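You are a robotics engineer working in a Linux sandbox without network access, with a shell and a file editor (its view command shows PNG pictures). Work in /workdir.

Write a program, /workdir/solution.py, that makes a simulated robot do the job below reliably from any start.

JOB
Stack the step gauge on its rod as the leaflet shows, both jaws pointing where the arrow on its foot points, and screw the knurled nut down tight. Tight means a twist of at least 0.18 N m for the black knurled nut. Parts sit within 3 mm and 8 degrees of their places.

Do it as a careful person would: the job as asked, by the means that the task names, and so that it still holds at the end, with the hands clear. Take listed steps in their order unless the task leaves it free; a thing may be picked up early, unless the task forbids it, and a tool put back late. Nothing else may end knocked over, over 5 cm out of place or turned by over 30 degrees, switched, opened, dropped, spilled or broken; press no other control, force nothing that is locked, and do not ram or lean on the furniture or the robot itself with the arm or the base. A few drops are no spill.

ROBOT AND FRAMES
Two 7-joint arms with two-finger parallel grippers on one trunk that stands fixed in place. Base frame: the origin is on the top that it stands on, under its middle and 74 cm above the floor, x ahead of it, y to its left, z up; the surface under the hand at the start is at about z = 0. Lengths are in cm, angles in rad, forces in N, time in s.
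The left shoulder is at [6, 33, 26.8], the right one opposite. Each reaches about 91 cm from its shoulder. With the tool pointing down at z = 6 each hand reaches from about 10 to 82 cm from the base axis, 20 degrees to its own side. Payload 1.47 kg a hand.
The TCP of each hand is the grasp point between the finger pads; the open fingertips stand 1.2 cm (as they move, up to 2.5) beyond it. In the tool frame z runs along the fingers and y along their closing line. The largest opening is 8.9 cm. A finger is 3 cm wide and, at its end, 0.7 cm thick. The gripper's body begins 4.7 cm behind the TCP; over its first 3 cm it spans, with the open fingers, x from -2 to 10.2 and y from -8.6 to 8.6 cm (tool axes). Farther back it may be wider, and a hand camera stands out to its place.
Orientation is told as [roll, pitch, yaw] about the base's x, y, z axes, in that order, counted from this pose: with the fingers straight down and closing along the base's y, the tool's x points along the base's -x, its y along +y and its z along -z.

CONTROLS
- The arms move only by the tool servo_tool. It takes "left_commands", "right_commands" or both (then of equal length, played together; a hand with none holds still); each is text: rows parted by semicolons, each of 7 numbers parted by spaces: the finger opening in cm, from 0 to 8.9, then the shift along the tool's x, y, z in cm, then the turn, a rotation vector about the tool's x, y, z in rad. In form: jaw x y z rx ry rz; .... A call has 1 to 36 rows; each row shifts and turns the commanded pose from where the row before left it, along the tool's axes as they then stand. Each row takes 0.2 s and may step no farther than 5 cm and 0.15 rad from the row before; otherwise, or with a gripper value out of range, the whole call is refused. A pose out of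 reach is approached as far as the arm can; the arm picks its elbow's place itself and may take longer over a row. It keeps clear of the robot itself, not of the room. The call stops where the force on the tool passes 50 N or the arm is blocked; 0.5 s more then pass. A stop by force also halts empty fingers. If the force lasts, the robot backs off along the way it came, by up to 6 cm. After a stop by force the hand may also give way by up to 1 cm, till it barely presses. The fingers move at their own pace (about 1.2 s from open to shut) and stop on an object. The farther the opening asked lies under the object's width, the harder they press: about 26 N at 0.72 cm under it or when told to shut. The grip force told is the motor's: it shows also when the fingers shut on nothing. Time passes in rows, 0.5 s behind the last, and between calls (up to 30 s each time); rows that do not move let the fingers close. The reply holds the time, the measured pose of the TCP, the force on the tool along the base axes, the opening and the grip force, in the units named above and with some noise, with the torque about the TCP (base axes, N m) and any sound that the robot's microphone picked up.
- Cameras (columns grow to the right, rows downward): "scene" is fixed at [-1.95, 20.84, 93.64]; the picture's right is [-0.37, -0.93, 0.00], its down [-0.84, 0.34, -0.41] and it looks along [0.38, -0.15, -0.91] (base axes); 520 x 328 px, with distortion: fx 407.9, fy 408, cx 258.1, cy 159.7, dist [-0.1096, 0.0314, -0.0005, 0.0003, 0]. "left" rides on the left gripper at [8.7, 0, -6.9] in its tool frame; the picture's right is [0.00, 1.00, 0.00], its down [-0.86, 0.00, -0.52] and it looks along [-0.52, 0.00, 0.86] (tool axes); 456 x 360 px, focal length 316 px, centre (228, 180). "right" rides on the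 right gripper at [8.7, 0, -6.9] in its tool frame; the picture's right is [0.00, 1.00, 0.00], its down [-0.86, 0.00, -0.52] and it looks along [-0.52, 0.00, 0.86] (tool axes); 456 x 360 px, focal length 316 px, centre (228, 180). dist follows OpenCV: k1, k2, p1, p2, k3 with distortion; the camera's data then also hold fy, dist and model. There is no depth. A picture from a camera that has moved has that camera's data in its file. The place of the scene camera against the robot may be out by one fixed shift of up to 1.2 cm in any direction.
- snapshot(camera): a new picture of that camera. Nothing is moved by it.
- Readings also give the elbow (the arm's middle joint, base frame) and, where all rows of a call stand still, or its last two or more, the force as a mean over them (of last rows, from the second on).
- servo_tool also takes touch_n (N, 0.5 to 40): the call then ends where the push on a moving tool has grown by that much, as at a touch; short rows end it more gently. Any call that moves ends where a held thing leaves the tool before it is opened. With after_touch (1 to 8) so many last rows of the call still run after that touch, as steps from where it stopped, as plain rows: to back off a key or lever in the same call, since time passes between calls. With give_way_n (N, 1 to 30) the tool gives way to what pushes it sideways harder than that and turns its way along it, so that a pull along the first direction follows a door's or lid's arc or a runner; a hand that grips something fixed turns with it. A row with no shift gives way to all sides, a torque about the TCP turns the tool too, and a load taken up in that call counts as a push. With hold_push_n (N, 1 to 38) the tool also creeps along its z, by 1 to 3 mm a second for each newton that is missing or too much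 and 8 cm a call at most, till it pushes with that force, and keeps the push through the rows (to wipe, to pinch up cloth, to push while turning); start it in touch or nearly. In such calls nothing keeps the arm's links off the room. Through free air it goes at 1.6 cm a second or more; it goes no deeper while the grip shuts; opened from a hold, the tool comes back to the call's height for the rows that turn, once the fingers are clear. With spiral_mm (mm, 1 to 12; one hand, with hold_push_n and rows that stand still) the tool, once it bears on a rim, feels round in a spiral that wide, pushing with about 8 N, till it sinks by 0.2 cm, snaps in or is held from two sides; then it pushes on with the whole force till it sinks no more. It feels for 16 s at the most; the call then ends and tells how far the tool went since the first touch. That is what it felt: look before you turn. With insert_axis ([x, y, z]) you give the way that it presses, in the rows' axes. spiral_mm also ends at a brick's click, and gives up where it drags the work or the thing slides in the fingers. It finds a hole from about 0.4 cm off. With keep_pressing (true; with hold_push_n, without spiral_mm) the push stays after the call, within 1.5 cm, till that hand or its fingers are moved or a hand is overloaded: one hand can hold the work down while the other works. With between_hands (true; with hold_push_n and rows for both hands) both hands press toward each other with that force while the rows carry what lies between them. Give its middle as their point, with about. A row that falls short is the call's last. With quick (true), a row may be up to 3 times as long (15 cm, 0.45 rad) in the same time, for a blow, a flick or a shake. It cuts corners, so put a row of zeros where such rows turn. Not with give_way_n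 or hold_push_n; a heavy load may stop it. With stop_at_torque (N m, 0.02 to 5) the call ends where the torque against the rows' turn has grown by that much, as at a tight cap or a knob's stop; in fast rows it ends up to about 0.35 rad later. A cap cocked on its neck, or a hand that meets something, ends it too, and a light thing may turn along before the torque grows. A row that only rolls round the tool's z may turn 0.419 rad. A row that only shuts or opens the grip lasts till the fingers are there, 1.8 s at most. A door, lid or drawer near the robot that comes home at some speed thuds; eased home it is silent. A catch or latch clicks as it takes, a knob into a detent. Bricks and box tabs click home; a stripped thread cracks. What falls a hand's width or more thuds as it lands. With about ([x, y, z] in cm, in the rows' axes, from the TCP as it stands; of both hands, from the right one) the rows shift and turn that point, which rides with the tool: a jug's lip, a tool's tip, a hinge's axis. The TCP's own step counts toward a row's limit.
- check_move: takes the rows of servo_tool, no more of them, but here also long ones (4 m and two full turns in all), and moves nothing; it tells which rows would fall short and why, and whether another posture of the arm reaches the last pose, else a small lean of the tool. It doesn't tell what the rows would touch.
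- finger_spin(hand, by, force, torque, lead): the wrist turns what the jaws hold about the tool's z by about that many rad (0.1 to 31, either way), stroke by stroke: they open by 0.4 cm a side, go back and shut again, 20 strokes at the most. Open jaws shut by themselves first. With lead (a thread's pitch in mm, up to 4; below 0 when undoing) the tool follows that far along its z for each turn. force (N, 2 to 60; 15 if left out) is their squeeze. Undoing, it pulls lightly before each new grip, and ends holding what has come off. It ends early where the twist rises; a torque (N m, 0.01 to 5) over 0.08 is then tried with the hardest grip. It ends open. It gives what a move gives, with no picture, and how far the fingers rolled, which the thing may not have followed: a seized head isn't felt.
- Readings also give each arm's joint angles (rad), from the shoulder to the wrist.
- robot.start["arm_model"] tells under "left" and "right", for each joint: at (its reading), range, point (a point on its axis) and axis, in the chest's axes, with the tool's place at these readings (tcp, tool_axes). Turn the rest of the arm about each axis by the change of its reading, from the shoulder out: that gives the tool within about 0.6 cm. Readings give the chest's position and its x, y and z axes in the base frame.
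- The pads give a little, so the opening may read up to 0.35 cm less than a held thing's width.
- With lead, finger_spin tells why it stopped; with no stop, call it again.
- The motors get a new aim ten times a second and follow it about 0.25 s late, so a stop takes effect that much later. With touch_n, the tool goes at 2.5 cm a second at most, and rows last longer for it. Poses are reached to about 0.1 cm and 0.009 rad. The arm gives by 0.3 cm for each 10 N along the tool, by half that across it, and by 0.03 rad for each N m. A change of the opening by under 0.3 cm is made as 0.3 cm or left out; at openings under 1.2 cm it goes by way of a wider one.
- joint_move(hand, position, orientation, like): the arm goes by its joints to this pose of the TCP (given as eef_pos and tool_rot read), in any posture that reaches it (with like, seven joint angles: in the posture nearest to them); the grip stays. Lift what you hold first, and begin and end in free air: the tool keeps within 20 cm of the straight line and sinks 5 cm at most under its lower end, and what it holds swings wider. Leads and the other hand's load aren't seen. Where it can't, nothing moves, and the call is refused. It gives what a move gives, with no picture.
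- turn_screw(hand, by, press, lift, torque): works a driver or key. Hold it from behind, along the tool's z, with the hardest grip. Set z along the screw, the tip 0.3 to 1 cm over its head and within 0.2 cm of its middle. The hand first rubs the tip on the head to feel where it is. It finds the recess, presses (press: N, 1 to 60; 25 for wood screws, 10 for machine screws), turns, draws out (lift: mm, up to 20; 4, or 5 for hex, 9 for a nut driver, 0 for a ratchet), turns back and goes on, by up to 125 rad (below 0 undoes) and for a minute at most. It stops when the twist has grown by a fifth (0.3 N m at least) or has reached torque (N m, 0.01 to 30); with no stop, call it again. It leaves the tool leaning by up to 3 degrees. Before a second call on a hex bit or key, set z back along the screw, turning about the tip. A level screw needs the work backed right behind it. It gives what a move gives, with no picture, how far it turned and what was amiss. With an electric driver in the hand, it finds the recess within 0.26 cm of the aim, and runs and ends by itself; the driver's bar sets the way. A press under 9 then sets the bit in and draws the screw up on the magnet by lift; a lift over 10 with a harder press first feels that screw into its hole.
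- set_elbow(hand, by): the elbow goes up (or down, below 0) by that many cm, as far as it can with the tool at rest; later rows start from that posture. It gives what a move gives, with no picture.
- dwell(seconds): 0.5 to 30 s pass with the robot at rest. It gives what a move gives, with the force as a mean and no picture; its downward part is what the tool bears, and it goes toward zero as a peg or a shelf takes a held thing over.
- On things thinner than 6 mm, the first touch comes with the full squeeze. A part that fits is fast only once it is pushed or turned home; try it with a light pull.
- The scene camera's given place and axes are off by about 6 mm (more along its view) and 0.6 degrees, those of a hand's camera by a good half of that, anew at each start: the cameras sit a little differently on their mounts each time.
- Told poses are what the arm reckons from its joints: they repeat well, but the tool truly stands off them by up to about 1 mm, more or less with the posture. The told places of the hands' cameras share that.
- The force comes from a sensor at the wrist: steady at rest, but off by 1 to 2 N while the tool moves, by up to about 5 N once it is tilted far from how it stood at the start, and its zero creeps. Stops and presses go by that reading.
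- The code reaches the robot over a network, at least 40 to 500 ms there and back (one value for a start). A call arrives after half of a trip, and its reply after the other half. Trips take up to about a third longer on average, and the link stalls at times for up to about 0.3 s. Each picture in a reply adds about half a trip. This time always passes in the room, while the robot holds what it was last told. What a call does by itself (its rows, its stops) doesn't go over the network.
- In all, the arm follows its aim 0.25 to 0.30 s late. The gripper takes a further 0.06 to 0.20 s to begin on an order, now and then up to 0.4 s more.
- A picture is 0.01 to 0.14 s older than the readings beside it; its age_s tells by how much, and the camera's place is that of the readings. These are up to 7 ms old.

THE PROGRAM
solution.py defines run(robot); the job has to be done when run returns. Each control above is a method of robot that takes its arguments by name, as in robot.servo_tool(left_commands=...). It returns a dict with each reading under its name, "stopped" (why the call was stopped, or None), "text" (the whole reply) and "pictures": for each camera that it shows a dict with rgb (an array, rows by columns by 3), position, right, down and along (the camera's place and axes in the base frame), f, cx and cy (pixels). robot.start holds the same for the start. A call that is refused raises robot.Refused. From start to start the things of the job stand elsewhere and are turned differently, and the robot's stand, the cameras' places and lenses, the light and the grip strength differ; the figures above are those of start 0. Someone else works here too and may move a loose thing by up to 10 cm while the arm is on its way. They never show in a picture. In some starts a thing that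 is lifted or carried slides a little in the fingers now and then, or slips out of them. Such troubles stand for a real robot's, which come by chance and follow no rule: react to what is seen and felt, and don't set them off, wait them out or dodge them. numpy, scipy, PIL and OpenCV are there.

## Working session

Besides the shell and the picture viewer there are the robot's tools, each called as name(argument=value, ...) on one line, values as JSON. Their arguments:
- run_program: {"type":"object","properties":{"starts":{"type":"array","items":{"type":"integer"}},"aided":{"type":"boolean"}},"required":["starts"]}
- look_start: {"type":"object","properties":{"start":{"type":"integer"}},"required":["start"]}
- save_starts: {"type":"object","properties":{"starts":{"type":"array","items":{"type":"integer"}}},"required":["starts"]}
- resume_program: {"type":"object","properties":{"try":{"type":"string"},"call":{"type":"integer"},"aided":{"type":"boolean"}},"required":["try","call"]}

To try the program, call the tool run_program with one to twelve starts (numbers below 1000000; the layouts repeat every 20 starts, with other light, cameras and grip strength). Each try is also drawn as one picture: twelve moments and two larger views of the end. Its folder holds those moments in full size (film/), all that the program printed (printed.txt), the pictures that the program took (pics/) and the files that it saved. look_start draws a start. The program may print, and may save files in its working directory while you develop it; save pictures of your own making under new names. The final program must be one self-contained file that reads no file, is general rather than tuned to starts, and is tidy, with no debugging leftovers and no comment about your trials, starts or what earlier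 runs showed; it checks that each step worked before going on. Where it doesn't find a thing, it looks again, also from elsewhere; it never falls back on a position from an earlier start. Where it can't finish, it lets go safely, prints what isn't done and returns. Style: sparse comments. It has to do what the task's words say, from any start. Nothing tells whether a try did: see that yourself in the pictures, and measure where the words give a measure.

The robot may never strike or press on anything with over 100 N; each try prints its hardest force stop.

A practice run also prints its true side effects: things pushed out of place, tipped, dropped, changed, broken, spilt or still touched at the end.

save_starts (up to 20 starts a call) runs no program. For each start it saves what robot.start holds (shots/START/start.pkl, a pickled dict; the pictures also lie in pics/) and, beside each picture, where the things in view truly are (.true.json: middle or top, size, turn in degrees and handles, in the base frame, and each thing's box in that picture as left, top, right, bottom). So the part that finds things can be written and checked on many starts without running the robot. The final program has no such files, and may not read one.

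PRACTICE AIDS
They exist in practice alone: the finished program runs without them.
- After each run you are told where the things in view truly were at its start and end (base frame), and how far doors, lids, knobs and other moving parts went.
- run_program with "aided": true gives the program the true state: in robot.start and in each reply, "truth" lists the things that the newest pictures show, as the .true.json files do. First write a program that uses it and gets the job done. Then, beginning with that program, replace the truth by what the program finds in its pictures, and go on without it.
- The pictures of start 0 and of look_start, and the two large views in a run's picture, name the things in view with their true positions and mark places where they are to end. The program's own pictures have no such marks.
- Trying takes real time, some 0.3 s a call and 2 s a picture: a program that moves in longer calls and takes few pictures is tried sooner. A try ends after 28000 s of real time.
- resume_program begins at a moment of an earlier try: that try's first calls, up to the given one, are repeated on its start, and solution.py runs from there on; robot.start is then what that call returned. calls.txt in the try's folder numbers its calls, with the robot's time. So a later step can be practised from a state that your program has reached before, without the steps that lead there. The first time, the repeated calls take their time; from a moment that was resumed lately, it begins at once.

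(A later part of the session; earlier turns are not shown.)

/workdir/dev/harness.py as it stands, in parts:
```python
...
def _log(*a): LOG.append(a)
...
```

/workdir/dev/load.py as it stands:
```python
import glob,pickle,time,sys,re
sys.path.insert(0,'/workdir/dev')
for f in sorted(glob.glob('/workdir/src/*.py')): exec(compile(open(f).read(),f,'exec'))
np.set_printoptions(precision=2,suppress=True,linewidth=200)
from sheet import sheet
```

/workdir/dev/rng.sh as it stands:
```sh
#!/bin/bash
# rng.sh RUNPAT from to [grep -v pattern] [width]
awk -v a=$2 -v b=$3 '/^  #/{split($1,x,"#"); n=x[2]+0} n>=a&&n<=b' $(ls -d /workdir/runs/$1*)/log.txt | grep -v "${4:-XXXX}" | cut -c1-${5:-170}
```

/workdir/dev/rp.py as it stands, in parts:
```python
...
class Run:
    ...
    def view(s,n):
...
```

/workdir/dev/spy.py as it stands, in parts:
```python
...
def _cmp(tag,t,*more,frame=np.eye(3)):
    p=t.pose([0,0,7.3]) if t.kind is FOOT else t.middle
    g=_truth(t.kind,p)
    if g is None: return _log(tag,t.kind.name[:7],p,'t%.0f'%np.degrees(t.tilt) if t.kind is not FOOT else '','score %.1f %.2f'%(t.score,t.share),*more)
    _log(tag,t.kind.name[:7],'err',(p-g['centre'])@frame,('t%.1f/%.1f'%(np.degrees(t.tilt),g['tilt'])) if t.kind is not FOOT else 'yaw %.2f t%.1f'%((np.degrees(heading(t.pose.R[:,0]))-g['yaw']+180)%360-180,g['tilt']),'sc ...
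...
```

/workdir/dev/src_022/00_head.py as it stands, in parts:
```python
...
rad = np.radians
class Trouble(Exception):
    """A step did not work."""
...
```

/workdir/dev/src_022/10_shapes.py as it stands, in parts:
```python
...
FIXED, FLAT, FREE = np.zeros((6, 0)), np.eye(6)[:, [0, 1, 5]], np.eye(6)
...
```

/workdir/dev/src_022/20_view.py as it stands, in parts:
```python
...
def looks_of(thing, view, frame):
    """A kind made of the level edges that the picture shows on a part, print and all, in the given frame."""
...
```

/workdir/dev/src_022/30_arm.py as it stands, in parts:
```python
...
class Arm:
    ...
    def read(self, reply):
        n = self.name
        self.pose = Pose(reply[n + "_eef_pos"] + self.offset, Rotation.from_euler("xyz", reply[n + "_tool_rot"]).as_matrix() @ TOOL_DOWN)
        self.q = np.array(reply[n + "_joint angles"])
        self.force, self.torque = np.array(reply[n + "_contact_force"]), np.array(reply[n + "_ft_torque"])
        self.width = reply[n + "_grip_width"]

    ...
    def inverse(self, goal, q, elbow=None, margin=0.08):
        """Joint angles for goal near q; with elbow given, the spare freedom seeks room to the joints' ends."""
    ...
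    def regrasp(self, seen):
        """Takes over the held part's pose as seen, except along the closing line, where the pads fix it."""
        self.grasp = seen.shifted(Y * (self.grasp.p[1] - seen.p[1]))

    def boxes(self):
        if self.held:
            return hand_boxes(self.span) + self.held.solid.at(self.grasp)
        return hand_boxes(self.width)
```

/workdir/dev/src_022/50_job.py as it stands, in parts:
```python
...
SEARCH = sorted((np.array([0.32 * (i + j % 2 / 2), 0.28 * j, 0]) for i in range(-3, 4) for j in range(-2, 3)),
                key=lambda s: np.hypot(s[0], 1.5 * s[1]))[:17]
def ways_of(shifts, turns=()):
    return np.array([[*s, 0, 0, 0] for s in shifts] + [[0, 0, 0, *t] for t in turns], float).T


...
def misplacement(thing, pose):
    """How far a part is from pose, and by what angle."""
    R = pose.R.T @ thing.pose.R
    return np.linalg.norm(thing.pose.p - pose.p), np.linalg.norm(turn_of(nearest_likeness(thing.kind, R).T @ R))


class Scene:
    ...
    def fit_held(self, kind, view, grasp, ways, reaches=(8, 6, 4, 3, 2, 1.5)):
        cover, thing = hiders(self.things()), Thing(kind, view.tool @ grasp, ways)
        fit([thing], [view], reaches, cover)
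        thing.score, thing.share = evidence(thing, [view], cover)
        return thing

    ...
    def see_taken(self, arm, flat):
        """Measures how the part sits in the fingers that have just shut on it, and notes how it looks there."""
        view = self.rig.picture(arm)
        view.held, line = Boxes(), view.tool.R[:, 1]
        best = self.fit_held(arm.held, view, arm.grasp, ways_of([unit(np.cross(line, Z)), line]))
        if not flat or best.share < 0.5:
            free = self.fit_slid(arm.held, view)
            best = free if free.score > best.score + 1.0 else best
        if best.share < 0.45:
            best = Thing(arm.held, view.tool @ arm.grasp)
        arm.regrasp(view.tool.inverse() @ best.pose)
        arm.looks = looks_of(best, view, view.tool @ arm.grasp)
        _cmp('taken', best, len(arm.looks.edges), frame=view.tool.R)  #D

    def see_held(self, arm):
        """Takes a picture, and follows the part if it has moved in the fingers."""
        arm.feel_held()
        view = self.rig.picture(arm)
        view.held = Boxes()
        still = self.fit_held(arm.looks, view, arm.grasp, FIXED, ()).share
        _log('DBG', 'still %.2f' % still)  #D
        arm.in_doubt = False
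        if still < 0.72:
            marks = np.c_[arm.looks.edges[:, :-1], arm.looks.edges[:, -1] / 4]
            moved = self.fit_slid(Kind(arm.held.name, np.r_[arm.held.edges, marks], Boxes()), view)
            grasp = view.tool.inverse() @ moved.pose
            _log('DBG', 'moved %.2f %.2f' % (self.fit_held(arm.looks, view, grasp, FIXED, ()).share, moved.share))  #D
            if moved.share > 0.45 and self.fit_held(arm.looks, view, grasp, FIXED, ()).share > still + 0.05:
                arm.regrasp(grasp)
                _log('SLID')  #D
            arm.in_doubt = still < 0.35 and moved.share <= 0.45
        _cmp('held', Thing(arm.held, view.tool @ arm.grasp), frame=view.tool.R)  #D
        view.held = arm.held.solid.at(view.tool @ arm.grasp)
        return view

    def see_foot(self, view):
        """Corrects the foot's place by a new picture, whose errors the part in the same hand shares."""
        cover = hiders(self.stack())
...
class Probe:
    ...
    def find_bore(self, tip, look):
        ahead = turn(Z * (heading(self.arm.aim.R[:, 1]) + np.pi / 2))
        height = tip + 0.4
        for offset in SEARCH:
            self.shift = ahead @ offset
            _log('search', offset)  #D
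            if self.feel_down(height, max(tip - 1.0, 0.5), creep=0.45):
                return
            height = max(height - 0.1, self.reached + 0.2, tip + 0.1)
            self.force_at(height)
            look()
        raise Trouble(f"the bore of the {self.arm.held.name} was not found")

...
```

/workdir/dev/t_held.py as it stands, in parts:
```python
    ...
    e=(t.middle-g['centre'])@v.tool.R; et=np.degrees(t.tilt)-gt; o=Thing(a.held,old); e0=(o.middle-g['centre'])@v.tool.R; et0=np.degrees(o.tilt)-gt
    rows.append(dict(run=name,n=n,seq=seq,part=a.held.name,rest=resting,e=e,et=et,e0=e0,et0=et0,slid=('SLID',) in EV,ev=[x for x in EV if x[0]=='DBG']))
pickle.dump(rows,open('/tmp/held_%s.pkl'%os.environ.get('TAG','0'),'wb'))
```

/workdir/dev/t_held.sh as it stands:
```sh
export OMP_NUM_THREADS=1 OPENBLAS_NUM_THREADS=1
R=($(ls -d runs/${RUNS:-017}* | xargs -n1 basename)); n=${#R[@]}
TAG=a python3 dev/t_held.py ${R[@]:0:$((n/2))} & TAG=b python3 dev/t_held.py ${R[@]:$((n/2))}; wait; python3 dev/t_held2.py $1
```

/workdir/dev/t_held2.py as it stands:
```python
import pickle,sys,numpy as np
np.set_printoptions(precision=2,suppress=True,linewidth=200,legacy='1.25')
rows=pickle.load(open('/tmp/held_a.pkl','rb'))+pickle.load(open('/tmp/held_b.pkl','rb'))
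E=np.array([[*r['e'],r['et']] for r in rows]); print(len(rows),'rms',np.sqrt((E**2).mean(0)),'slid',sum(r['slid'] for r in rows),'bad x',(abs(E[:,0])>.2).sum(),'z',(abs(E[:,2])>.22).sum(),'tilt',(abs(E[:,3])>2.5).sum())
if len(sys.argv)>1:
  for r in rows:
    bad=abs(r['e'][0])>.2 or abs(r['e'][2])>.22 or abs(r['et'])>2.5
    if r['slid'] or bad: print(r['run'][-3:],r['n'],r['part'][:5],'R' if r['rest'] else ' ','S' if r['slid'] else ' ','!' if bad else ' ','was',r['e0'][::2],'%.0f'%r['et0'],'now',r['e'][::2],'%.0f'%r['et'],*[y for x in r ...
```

```bash
cd /workdir; export OMP_NUM_THREADS=1 OPENBLAS_NUM_THREADS=1; python3 dev/sm.py 022 | grep -E "^(242|248|252)" | cut -c200-900; dev/rng.sh 022_start242 96 110 'xxx' 200; dev/rng.sh 022_start247 328 345 'xxx' 200
```

```text
has slipped out] SURVEY | 15L0. | collarR0 M !#556[collar has slipped out] SURVEY | collarR0. | nutR30 L30 !#656[nut has slipped out] SURVEYx3 | nutR10. END 8 222.738050768
D#359 s ok | 10L-10. | jawR35 L50 | jawR0 M SLID#482 s ok | 15L40 L-30 | 15L0. | collarR0. | nutR28 SLID#654 L60 | nutR0. END 8 182.362020942
 !#764[bore of 10 mm carbide block was not found] L10 | 10L0. | jawR0. | 15L60. | collarL10 L60 SLID#970 | collarL0. | nutR0 !#1036[nut has slipped out] SURVEY | nutR-10 L60 SLID#1092 | nutR0. END 8 159.833873185
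  #96 194s joint r [37.51, -11.16, 9.44] [0.0, 0.019, -1.742] F [0.4, 0.0, 0.0] T [-0.01, 0.06, 0.01] w 8.88 0.0   dq 0.02
  #97 snapshot right
  #98 197s joint r [37.6, -11.1, 9.47] [-0.002, 0.014, -0.178] F [0.4, 0.0, 0.0] T [0.0, 0.06, 0.01] w 8.88 0.0   dq 0.02
  #99 snapshot right
inspect jaw err [-0.14  0.09  0.  ] t0.0/0.0 score 14.9 0.86 2 {}
pick jaw right lean 0 [-3.7  0.  -2.2] 2.4 2.4
  #100 200s servo r [37.59, -11.11, 9.46] [-0.002, 0.014, -0.18] F [0.3, -0.1, 0.0] T [0.0, 0.05, 0.0] w 3.2 0.1   
  #101 206s joint r [37.01, -9.45, 19.02] [-0.004, -0.003, 1.865] F [0.4, 0.1, 0.0] T [-0.02, 0.05, 0.0] w 3.2 0.1   dq 0.06
  #102 207s joint r [36.99, -9.49, 10.5] [0.005, -0.002, 1.866] F [0.0, -0.4, 0.2] T [0.06, 0.01, 0.0] w 3.2 0.0   dq 0.07
  #103 snapshot right
hover jaw err [-0.13  0.08  0.  ] t0.0/0.0 score 14.3 0.87 12.8 0.92 [0.01 0.01 0.  ]
  #104 208s servo r [37.07, -9.43, 10.49] [0.001, -0.002, 1.866] F [0.2, 0.0, 0.2] T [0.0, 0.03, 0.01] w 3.2 0.1   
  #105 212s servo r [37.03, -9.43, 4.45] [0.003, -0.002, 1.866] F [0.3, 0.0, 0.2] T [0.0, 0.05, 0.01] w 3.2 0.1   
  #106 213s servo r [37.02, -9.44, 4.44] [0.003, -0.002, 1.866] F [0.3, -0.1, 0.2] T [0.01, 0.05, 0.0] w 1.61 0.1   
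  #107 214s servo r [37.02, -9.44, 4.43] [0.003, -0.002, 1.866] F [0.3, -0.1, 0.3] T [0.01, 0.05, 0.01] w 3.2 0.0   
  #108 215s servo r [36.96, -9.48, 10.5] [0.001, -0.002, 1.866] F [0.4, 0.0, 0.0] T [0.02, 0.06, 0.01] w 3.2 0.1   
TROUBLE the fingers missed the jaw
  #109 216s servo l [24.03, 60.01, 35.99] [-0.002, 0.002, 2.599] F [0.4, -0.1, -0.1] T [0.01, 0.04, 0.01] w 8.88 0.1   
  #110 218s servo r [36.98, -9.47, 10.47] [0.003, -0.002, 1.866] F [0.4, 0.0, 0.2] T [0.01, 0.06, 0.01] w 8.83 0.1   
  #328 593s joint l [20.65, 3.06, 22.99] [0.0, 0.0, 2.773] F [0.7, -0.4, 0.0] T [0.06, 0.11, -0.01] w 8.88 0.2   dq 0.01
  #329 595s joint l [39.47, 30.81, 29.54] [0.002, -0.002, 2.686] F [0.7, -0.1, 0.2] T [0.01, 0.1, -0.01] w 8.88 0.1   dq 0.00
  #330 598s joint l [23.94, 60.1, 36.01] [0.0, 0.002, 2.599] F [0.9, 0.3, 0.1] T [-0.03, 0.14, -0.01] w 8.88 0.0   dq 0.05
  #331 600s joint r [36.02, -34.52, 22.96] [0.003, 0.014, -2.021] F [0.1, 0.4, 0.0] T [-0.05, 0.01, 0.0] w 8.88 0.0   dq 0.01
  #332 601s joint r [36.33, -22.6, 9.42] [-0.004, 0.015, -2.026] F [0.2, 0.5, 0.3] T [-0.07, 0.02, 0.0] w 8.88 0.1   dq 0.01
  #333 snapshot right
  #334 604s joint r [36.32, -22.55, 9.42] [0.0, 0.016, -0.454] F [0.3, 0.6, 0.4] T [-0.08, 0.02, 0.0] w 8.88 0.2   dq 0.02
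  #335 snapshot right
inspect jaw err [-0.1   0.05 -0.04] t45.6/46.0 score 12.1 0.81 2 {}
pick jaw right lean 0 [-2.28  0.33  1.57] 2.4 4.0
  #336 608s servo r [36.31, -22.56, 9.41] [0.002, 0.016, -0.455] F [0.2, 0.6, 0.4] T [-0.1, 0.01, 0.01] w 4.8 0.1   
  #337 613s joint r [37.31, -22.81, 8.71] [-0.005, 0.0, 2.4] F [0.1, 0.6, 0.3] T [-0.1, 0.01, 0.01] w 4.8 0.1   dq 0.02
  #338 snapshot right
hover jaw err [-0.1   0.04 -0.03] t46.4/46.0 score 12.7 0.82 14.1 0.84 [-0.01 -0.01  0.  ]
  #339 615s servo r [37.41, -22.8, 8.72] [0.014, -0.004, 2.401] F [0.2, 0.4, 0.5] T [-0.06, 0.02, 0.0] w 4.8 0.1   
  #340 618s servo r [37.32, -22.8, 2.65] [0.016, -0.004, 2.4] F [0.1, 0.4, 0.4] T [-0.07, 0.01, 0.0] w 4.8 0.0   
  #341 620s servo r [37.3, -22.88, 2.64] [0.016, -0.005, 2.401] F [0.4, 0.9, 0.4] T [-0.13, 0.06, -0.01] w 1.56 0.1 stopped in row 1 (right hand): the held thing left the tool; the commanded pose is n
  #342 622s servo r [37.33, -22.85, 2.66] [0.014, -0.004, 2.401] F [0.2, 0.4, 0.2] T [-0.06, 0.03, 0.01] w 4.76 0.0   
  #343 624s servo r [37.36, -22.77, 8.71] [0.012, -0.004, 2.401] F [0.1, 0.5, 0.3] T [-0.08, 0.0, -0.01] w 4.76 0.1   
TROUBLE the fingers missed the jaw
  #344 625s servo l [23.98, 60.05, 36.0] [0.0, 0.002, 2.599] F [0.9, 0.1, 0.1] T [-0.02, 0.13, -0.01] w 8.88 0.1   
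  #345 626s servo r [37.34, -22.78, 10.01] [0.014, -0.004, 2.401] F [-0.1, 0.6, 0.5] T [-0.1, -0.02, 0.0] w 4.76 0.0   
```

```bash
cd /workdir; export OMP_NUM_THREADS=1 OPENBLAS_NUM_THREADS=1; dev/rng.sh 022_start242 108 150 'servo\|joint\|snap' 200; echo; dev/rng.sh 022_start242 640 860 'servo\|joint\|snap\|feel' 200; cat > /tmp/j.py <<'E'
exec(open('/workdir/dev/rp.py').read())
r=Run('022_start242')
for n in (99,103,*[k for k in r.ns if 108<k<150][::4]):
    print(n,[(t['name'][:9],t['centre'],t['yaw'],t['tilt']) for t in r.meta[n]['truth'] if 'jaw' in t['name']])
E
python3 /tmp/j.py
```

```text
TROUBLE the fingers missed the jaw
fixtures [30.1, 80.5, 1.6, 2.3]
foot share 0.82
lens [array([-0.  ,  0.14, -0.24]), array([ 0.4 , -0.35,  0.32])]
survey foot err [-0.12 -0.02 -0.  ] yaw 0.25 t0.0 score 30.1 0.00
survey jaw err [-0.14  0.03  0.  ] t0.0/0.0 score 13.9 0.80
survey jaw err [-0.09  0.01  0.  ] t0.0/0.0 score 13.5 0.80
survey 20 mm c err [-0.02 -0.12  0.  ] t90.0/90.0 score 7.8 0.76
survey 15 mm s err [ 0.03 -0.14  0.05] t0.0/0.0 score 10.3 0.78
survey nut err [-0.09  0.06 -0.01] t90.0/90.0 score 6.8 0.71
survey collar err [-0.19  0.03  0.  ] t0.0/0.0 score 8.3 0.88
survey 10 mm c err [ 0.02 -0.05  0.05] t58.3/58.0 score 8.0 0.74

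inspect nut err [-0.1   0.02 -0.01] t90.0/90.0 score 7.6 0.86 2 {}
pick nut right lean 30 [ 0.96  1.45 -0.43] 2.78 2.78
hover nut err [-0.1   0.01 -0.02] t90.0/90.0 score 7.8 0.87 7.0 0.85 [-0.01  0.    0.  ]
taken nut err [0.11 0.07 0.09] t89.9/90.0 score 8.4 0.85 333
DBG still 0.66
DBG moved 0.65 0.81
held nut err [0.18 0.05 0.07] t89.9/90.0 score 0.0 0.00
place False lean 30 [ 43.97 -39.09   3.13]
TROUBLE the nut has slipped out
fixtures [23.5, 79.5, 1.6, 2.4]
foot share 0.84
lens [array([-0.  ,  0.13, -0.24]), array([ 0.4 , -0.34,  0.31])]
survey foot err [-0.12 -0.02 -0.  ] yaw 0.32 t0.0 score 23.5 0.00
fixtures [21.4, 76.2, 1.6, 2.4]
foot share 0.84
lens [array([-0.01,  0.13, -0.24]), array([ 0.41, -0.34,  0.32])]
survey foot err [-0.11 -0.03 -0.  ] yaw 0.25 t0.0 score 21.4 0.00
fixtures [21.7, 75.8, 1.6, 2.4]
foot share 0.78
lens [array([-0.03,  0.13, -0.26]), array([ 0.42, -0.34,  0.34])]
survey foot err [-0.07 -0.1  -0.  ] yaw 0.24 t0.0 score 21.7 0.00
survey nut err [-0.17  0.06  0.  ] t0.0/0.0 score 9.2 0.86
inspect nut err [-0.09  0.07  0.  ] t0.0/0.0 score 9.6 0.87 2 {}
pick nut right lean 10 [ 0.17 -0.43  2.12] 2.78 2.78
hover nut err [-0.09  0.06  0.  ] t0.0/0.0 score 9.5 0.86 9.8 0.90 [-0.01 -0.03  0.  ]
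taken nut err [0.12 0.01 0.02] t0.0/0.0 score 7.0 0.75 367
DBG still 0.57
DBG moved 0.58 0.75
held nut err [ 0.12 -0.06  0.1 ] t0.0/0.0 score 0.0 0.00
place True lean 10 [34.28  0.98 15.65]
DBG still 0.52
DBG moved 0.50 0.71
held nut err [-0.05  0.01  0.  ] t0.0/0.0 score 0.0 0.00
foot1 foot err [-0.2   0.07 -0.04] yaw 0.18 t0.0 score 24.9 0.87 0.8682501171592029
foot foot err [-0.15  0.08 -0.03] yaw 0.18 t0.0 score 21.7 0.00
DBG still 0.52
DBG moved 0.49 0.73
held nut err [-0.11  0.03 -0.02] t0.0/0.0 score 0.0 0.00
foot1 foot err [-0.21  0.08 -0.04] yaw 0.21 t0.0 score 25.3 0.91 0.9061798935507035
foot foot err [-0.22  0.08 -0.04] yaw 0.21 t0.0 score 21.7 0.00
search [0. 0. 0.]
seated -0.01 [ 0.11 -0.02  0.  ]
probe F [-0.5 -1.1  4.6] T [-0.1   0.05  0.  ] part-foot [ 0.   0.  14.1] tilt 0 foot [34.0, 1.3, 7.3] 5.0 0
sits nut 0.11 0.0 share 0.82 [ 0.1  -0.05  0.  ]
foot1 foot err [ 0.04 -0.04 -0.  ] yaw 0.36 t0.0 score 20.8 0.94 0.9441398591361975
foot foot err [ 0.07 -0.01 -0.  ] yaw 0.36 t0.0 score 21.7 0.00
99 [('measuring', [37.6, -11.1, 2.3], -73.0, 0), ('measuring', [28.0, -10.9, 2.3], 99.0, 0)]
103 [('measuring', [37.6, -11.1, 2.3], -73.0, 0), ('measuring', [28.0, -10.9, 2.3], 99.0, 0)]
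114 [('measuring', [32.8, -17.2, 2.3], -71.0, 0), ('measuring', [28.0, -10.9, 2.3], 99.0, 0)]
123 [('measuring', [32.8, -17.2, 2.3], -71.0, 0), ('measuring', [28.0, -10.9, 2.3], 99.0, 0)]
135 [('measuring', [32.8, -17.2, 2.3], -71.0, 0), ('measuring', [28.0, -10.9, 2.3], 99.0, 0)]
144 [('measuring', [32.8, -17.2, 2.3], -71.0, 0), ('measuring', [28.0, -10.9, 2.3], 99.0, 0)]
```

```bash
cd /workdir; export OMP_NUM_THREADS=1 OPENBLAS_NUM_THREADS=1; python3 - <<'E'
def sub(f,a,b):
    s=open(f).read(); assert s.count(a)==1,(f,a); open(f,'w').write(s.replace(a,b))
f='src/50_job.py'
sub(f,'''        arm.regrasp(view.tool.inverse() @ best.pose)
        arm.looks = looks_of(best, view, view.tool @ arm.grasp)
        _cmp('taken', best, len(arm.looks.edges), frame=view.tool.R)  #D
''','''        arm.take_over(best, view)
        _cmp('taken', best, len(arm.looks.edges), frame=view.tool.R)  #D
''')
sub(f,'''            arm.in_doubt = still < 0.35 and moved.share <= 0.45
''','''            arm.in_doubt = still < 0.35 and moved.share <= 0.45
        known = self.fit_held(arm.held, view, arm.grasp, FIXED, ())
        afresh = self.fit_held(arm.held, view, arm.grasp, ways_of(view.tool.R.T, [view.tool.R[:, 1]]))
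        if misplacement(afresh, known.pose)[1] > rad(7) and afresh.share > 0.6 and afresh.score > known.score + 0.8:
            arm.take_over(afresh, view)
            _log('SLID afresh')  #D
''')
sub('src/30_arm.py','''    def boxes(self):
        if self.held:''','''    def take_over(self, thing, view):
        self.regrasp(view.tool.inverse() @ thing.pose)
        self.looks = looks_of(thing, view, view.tool @ self.grasp)

    def boxes(self):
        if self.held:''')
sub(f,'''        height = tip + 0.4
        for offset in SEARCH:''','''        height, jams = tip + 0.4, 0
        for offset in SEARCH:''')
sub(f,'''                return
            height = max(height - 0.1, self.reached + 0.2, tip + 0.1)
''','''                return
            jams += self.reached < tip - 0.55
            if jams > 2:
                raise Trouble(f"the {self.arm.held.name} jams on the rod")
            height = max(height - 0.1, self.reached + 0.2, tip + 0.1)
''')
E
grep -n "class A" -A12 dev/data.py | head -30
```

```text
2:class A: regrasp=Arm.regrasp
3-def load(f):
4-    d=pickle.load(open(f,'rb')); arms={h:A() for h in HANDS}
5-    for h,a in arms.items(): a.lens=np.zeros(6); a.lens_weight=LENS_WEIGHT; a.name=h; a.held=None
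6-    V=[]
7-    for v in d['views']:
8-        a=arms[v['hand']]; a.pose=Pose(*v['tool']); a.width=v['width']; w=View(v['pic'],a); w.tag=v['tag']; w.raw=v['pic']['rgb']; V.append(w)
9-    return d['truth'],V,list(arms.values())
10-def draw(view,things,cover=Boxes(),sc=2,crop=None,r=30):
11-    im=cv2.resize(view.raw[:,:,::-1],None,fx=sc,fy=sc,interpolation=cv2.INTER_CUBIC)
12-    for t in things:
13-        for u in view.visible(t,cover)[1]: cv2.circle(im,tuple(np.round((u+.5)*sc-.5).astype(int)),1,(0,0,255),-1)
14-    if crop is not None:
```

```bash
cd /workdir; export OMP_NUM_THREADS=1 OPENBLAS_NUM_THREADS=1; sed -i 's/^class A: regrasp=Arm.regrasp/class A: regrasp=Arm.regrasp; take_over=Arm.take_over/' dev/data.py; sed -i "s/slid=('SLID',) in EV/slid=any(e[0].startswith('SLID') for e in EV)/" dev/t_held.py; mv runs/022_start240 runs/x022_start240; time RUNS=022 bash dev/t_held.sh v | cut -c1-170; RUNS=018 bash dev/t_held.sh
```

```text
481 rms [0.24 0.09 0.21 4.32] slid 9 bad x 12 z 19 tilt 50
241 417 colla R   ! was [0.03 0.04] 3 now [0.04 0.04] 3 n261
241 419 colla     ! was [ 0.13 -0.01] 3 now [ 0.13 -0.01] 3 still 0.63 moved 0.58 0.76
242 449 15 mm     ! was [ 4.88 -4.28] 90 now [ 4.88 -4.28] 90 still 0.10 moved 0.15 0.28
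243 270 jaw     ! was [-0.02  0.07] -3 now [-0.02  0.07] -3 still 0.67 moved 0.67 0.77
246 439 nut R   ! was [0.03 0.01] 3 now [0.09 0.03] 3 n286
246 441 nut     ! was [0.02 0.02] 3 now [0.02 0.02] 3 still 0.73
247 396 jaw R   ! was [-0.06  0.08] -1 now [-0.25  0.23] -1 n169
247 398 jaw     ! was [-0.27  0.19] -1 now [-0.27  0.19] -1 still 0.48 moved 0.45 0.79
247 401 jaw     ! was [-0.24  0.11] -0 now [-0.24  0.11] -0 still 0.41 moved 0.43 0.77
248 257 20 mm   S ! was [ 0.75 -0.76] 1 now [ 0.09 -0.02] 3 still 0.23 moved 0.59 0.72
248 359 20 mm   S   was [ 0.08 -0.14] -5 now [ 0.09 -0.04] -0 still 0.67 moved 0.75 0.80
248 482 jaw   S   was [ 0.03 -0.06] -3 now [ 0.09 -0.01] -0 still 0.48 moved 0.66 0.78
248 654 nut   S   was [ 0.23 -0.17] 4 now [-0.11 -0.04] -2 still 0.20 moved 0.51 0.71
249 515 nut R   ! was [ 0.15 -0.01] 0 now [ 0.22 -0.01] 0 n419
249 517 nut     ! was [ 0.22 -0.03] 0 now [ 0.22 -0.03] 0 still 0.67 moved 0.66 0.69
252 61 30 mm   S   was [-0.07 -0.13] -4 now [-0.07 -0.02] -0 still 0.33 moved 0.61 0.79
252 118 jaw   S   was [ 0.01 -0.13] -3 now [-0.   -0.06] -1 still 0.44 moved 0.55 0.76
252 275 10 mm R   ! was [0.04 0.05] -4 now [-0.16  0.03] -14 n329
252 277 10 mm   S ! was [-0.16  0.04] -14 now [-0.17  0.23] -4 still 0.72
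252 281 10 mm     ! was [-0.12  0.25] -5 now [-0.12  0.25] -5 still 0.75
252 283 10 mm     ! was [-0.07  0.22] -5 now [-0.07  0.22] -5 still 0.75
252 305 10 mm     ! was [-0.1   0.21] -4 now [-0.1   0.21] -4 still 0.76
252 333 10 mm     ! was [-0.09  0.16] -4 now [-0.09  0.16] -4 still 0.75
252 341 10 mm     ! was [-0.14  0.15] -4 now [-0.14  0.15] -4 still 0.75
252 371 10 mm     ! was [-0.1   0.19] -4 now [-0.1   0.19] -4 still 0.75
252 398 10 mm     ! was [-0.09  0.17] -4 now [-0.09  0.17] -4 still 0.74
252 406 10 mm     ! was [-0.11  0.2 ] -4 now [-0.11  0.2 ] -4 still 0.72
252 415 10 mm     ! was [-0.12  0.19] -4 now [-0.12  0.19] -4 still 0.72
252 426 10 mm     ! was [-0.11  0.18] -4 now [-0.11  0.18] -4 still 0.72 moved 0.71 0.74
252 436 10 mm     ! was [-0.11  0.17] -4 now [-0.11  0.17] -4 still 0.73
252 448 10 mm     ! was [-0.09  0.17] -4 now [-0.09  0.17] -4 still 0.74
252 457 10 mm     ! was [-0.13  0.26] -4 now [-0.13  0.26] -4 still 0.73
252 469 10 mm     ! was [-0.12  0.2 ] -4 now [-0.12  0.2 ] -4 still 0.72 moved 0.72 0.78
252 483 10 mm     ! was [-0.11  0.24] -4 now [-0.11  0.24] -4 still 0.74
252 494 10 mm     ! was [-0.14  0.27] -4 now [-0.14  0.27] -4 still 0.72
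252 504 10 mm     ! was [-0.11  0.15] -4 now [-0.11  0.15] -4 still 0.73
252 515 10 mm     ! was [-0.09  0.23] -4 now [-0.09  0.23] -4 still 0.71 moved 0.71 0.77
252 525 10 mm     ! was [-0.1   0.27] -4 now [-0.1   0.27] -4 still 0.73
252 528 10 mm     ! was [-0.16  0.16] -4 now [-0.16  0.16] -4 still 0.72 moved 0.73 0.79
252 531 10 mm     ! was [-0.13  0.16] -4 now [-0.13  0.16] -4 still 0.73
252 533 10 mm     ! was [-0.14  0.24] -4 now [-0.14  0.24] -4 still 0.74
252 561 10 mm     ! was [-0.11  0.21] -4 now [-0.11  0.21] -4 still 0.74
252 592 10 mm     ! was [-0.16  0.24] -3 now [-0.16  0.24] -3 still 0.72 moved 0.74 0.76
252 600 10 mm     ! was [-0.12  0.18] -3 now [-0.12  0.18] -3 still 0.72 moved 0.74 0.77
252 630 10 mm     ! was [-0.13  0.17] -3 now [-0.13  0.17] -3 still 0.70 moved 0.72 0.76
252 639 10 mm     ! was [-0.14  0.2 ] -3 now [-0.14  0.2 ] -3 still 0.70 moved 0.72 0.75
252 647 10 mm     ! was [-0.1   0.28] -3 now [-0.1   0.28] -3 still 0.70 moved 0.72 0.76
252 657 10 mm     ! was [-0.11  0.18] -3 now [-0.11  0.18] -3 still 0.70 moved 0.73 0.76
252 668 10 mm     ! was [-0.1   0.21] -3 now [-0.1   0.21] -3 still 0.69 moved 0.71 0.74
252 678 10 mm     ! was [-0.08  0.19] -3 now [-0.08  0.19] -3 still 0.70 moved 0.72 0.74
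252 686 10 mm     ! was [-0.1   0.19] -3 now [-0.1   0.19] -3 still 0.70 moved 0.73 0.76
252 695 10 mm     ! was [-0.13  0.25] -3 now [-0.13  0.25] -3 still 0.70 moved 0.72 0.76
252 708 10 mm     ! was [-0.11  0.2 ] -3 now [-0.11  0.2 ] -3 still 0.70 moved 0.72 0.78
252 717 10 mm     ! was [-0.1   0.24] -3 now [-0.1   0.24] -3 still 0.71 moved 0.73 0.75
252 728 10 mm     ! was [-0.06  0.24] -3 now [-0.06  0.24] -3 still 0.70 moved 0.72 0.75
252 740 10 mm     ! was [-0.12  0.24] -3 now [-0.12  0.24] -3 still 0.70 moved 0.72 0.76
252 752 10 mm     ! was [-0.11  0.25] -3 now [-0.11  0.25] -3 still 0.70 moved 0.72 0.75
252 764 10 mm     ! was [-0.07  0.2 ] -3 now [-0.07  0.2 ] -3 still 0.70 moved 0.73 0.75
252 767 10 mm     ! was [-0.08  0.26] -3 now [-0.08  0.26] -3 still 0.71 moved 0.73 0.78
252 772 10 mm     ! was [-0.05  0.26] -3 now [-0.05  0.26] -3 still 0.66 moved 0.64 0.74
252 970 colla   S   was [ 0.04 -0.09] 4 now [-0.03 -0.15] 1 still 0.32 moved 0.60 0.77
252 1092 nut   S   was [-0.05  0.07] -1 now [-0.04 -0.01] 2 still 0.51 moved 0.58 0.77
255 138 jaw     ! was [-0.21 -0.01] 0 now [-0.21 -0.01] 0 still 0.64 moved 0.64 0.78
255 316 jaw R   ! was [0.15 0.02] -1 now [0.2  0.02] -1 n256
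255 318 jaw     ! was [ 0.21 -0.04] -1 now [ 0.21 -0.04] -1 still 0.73
255 321 jaw     ! was [0.21 0.  ] -1 now [0.21 0.  ] -1 still 0.55 moved 0.54 0.79
255 323 jaw     ! was [0.2  0.01] -1 now [0.2  0.01] -1 still 0.55 moved 0.54 0.79
259 417 nut     ! was [0.21 0.08] 0 now [0.21 0.08] 0 still 0.67 moved 0.68 0.79
483 rms [0.08 0.07 0.09 4.88] slid 20 bad x 8 z 5 tilt 14
real	1m12.318s
user	1m56.366s
sys	0m0.505s
```

```bash
cd /workdir; cat dev/build.py; python3 dev/build.py; python3 -c "import ast;ast.parse(open('solution.py').read())"
```

```text
import glob,sys,re
final='final' in sys.argv
s=''.join(open(f).read() for f in sorted(glob.glob('/workdir/src/*.py')))
if final: s=''.join(l for l in s.splitlines(True) if not l.rstrip().endswith('#D'))
else: s+='\n'+open('/workdir/dev/spy.py').read()+''.join('\n'+open(f).read() for f in sys.argv[1:])
compile(s,'solution.py','exec'); open('/workdir/solution.py','w').write(s); print(len(s.splitlines()),'lines')
2001 lines
```

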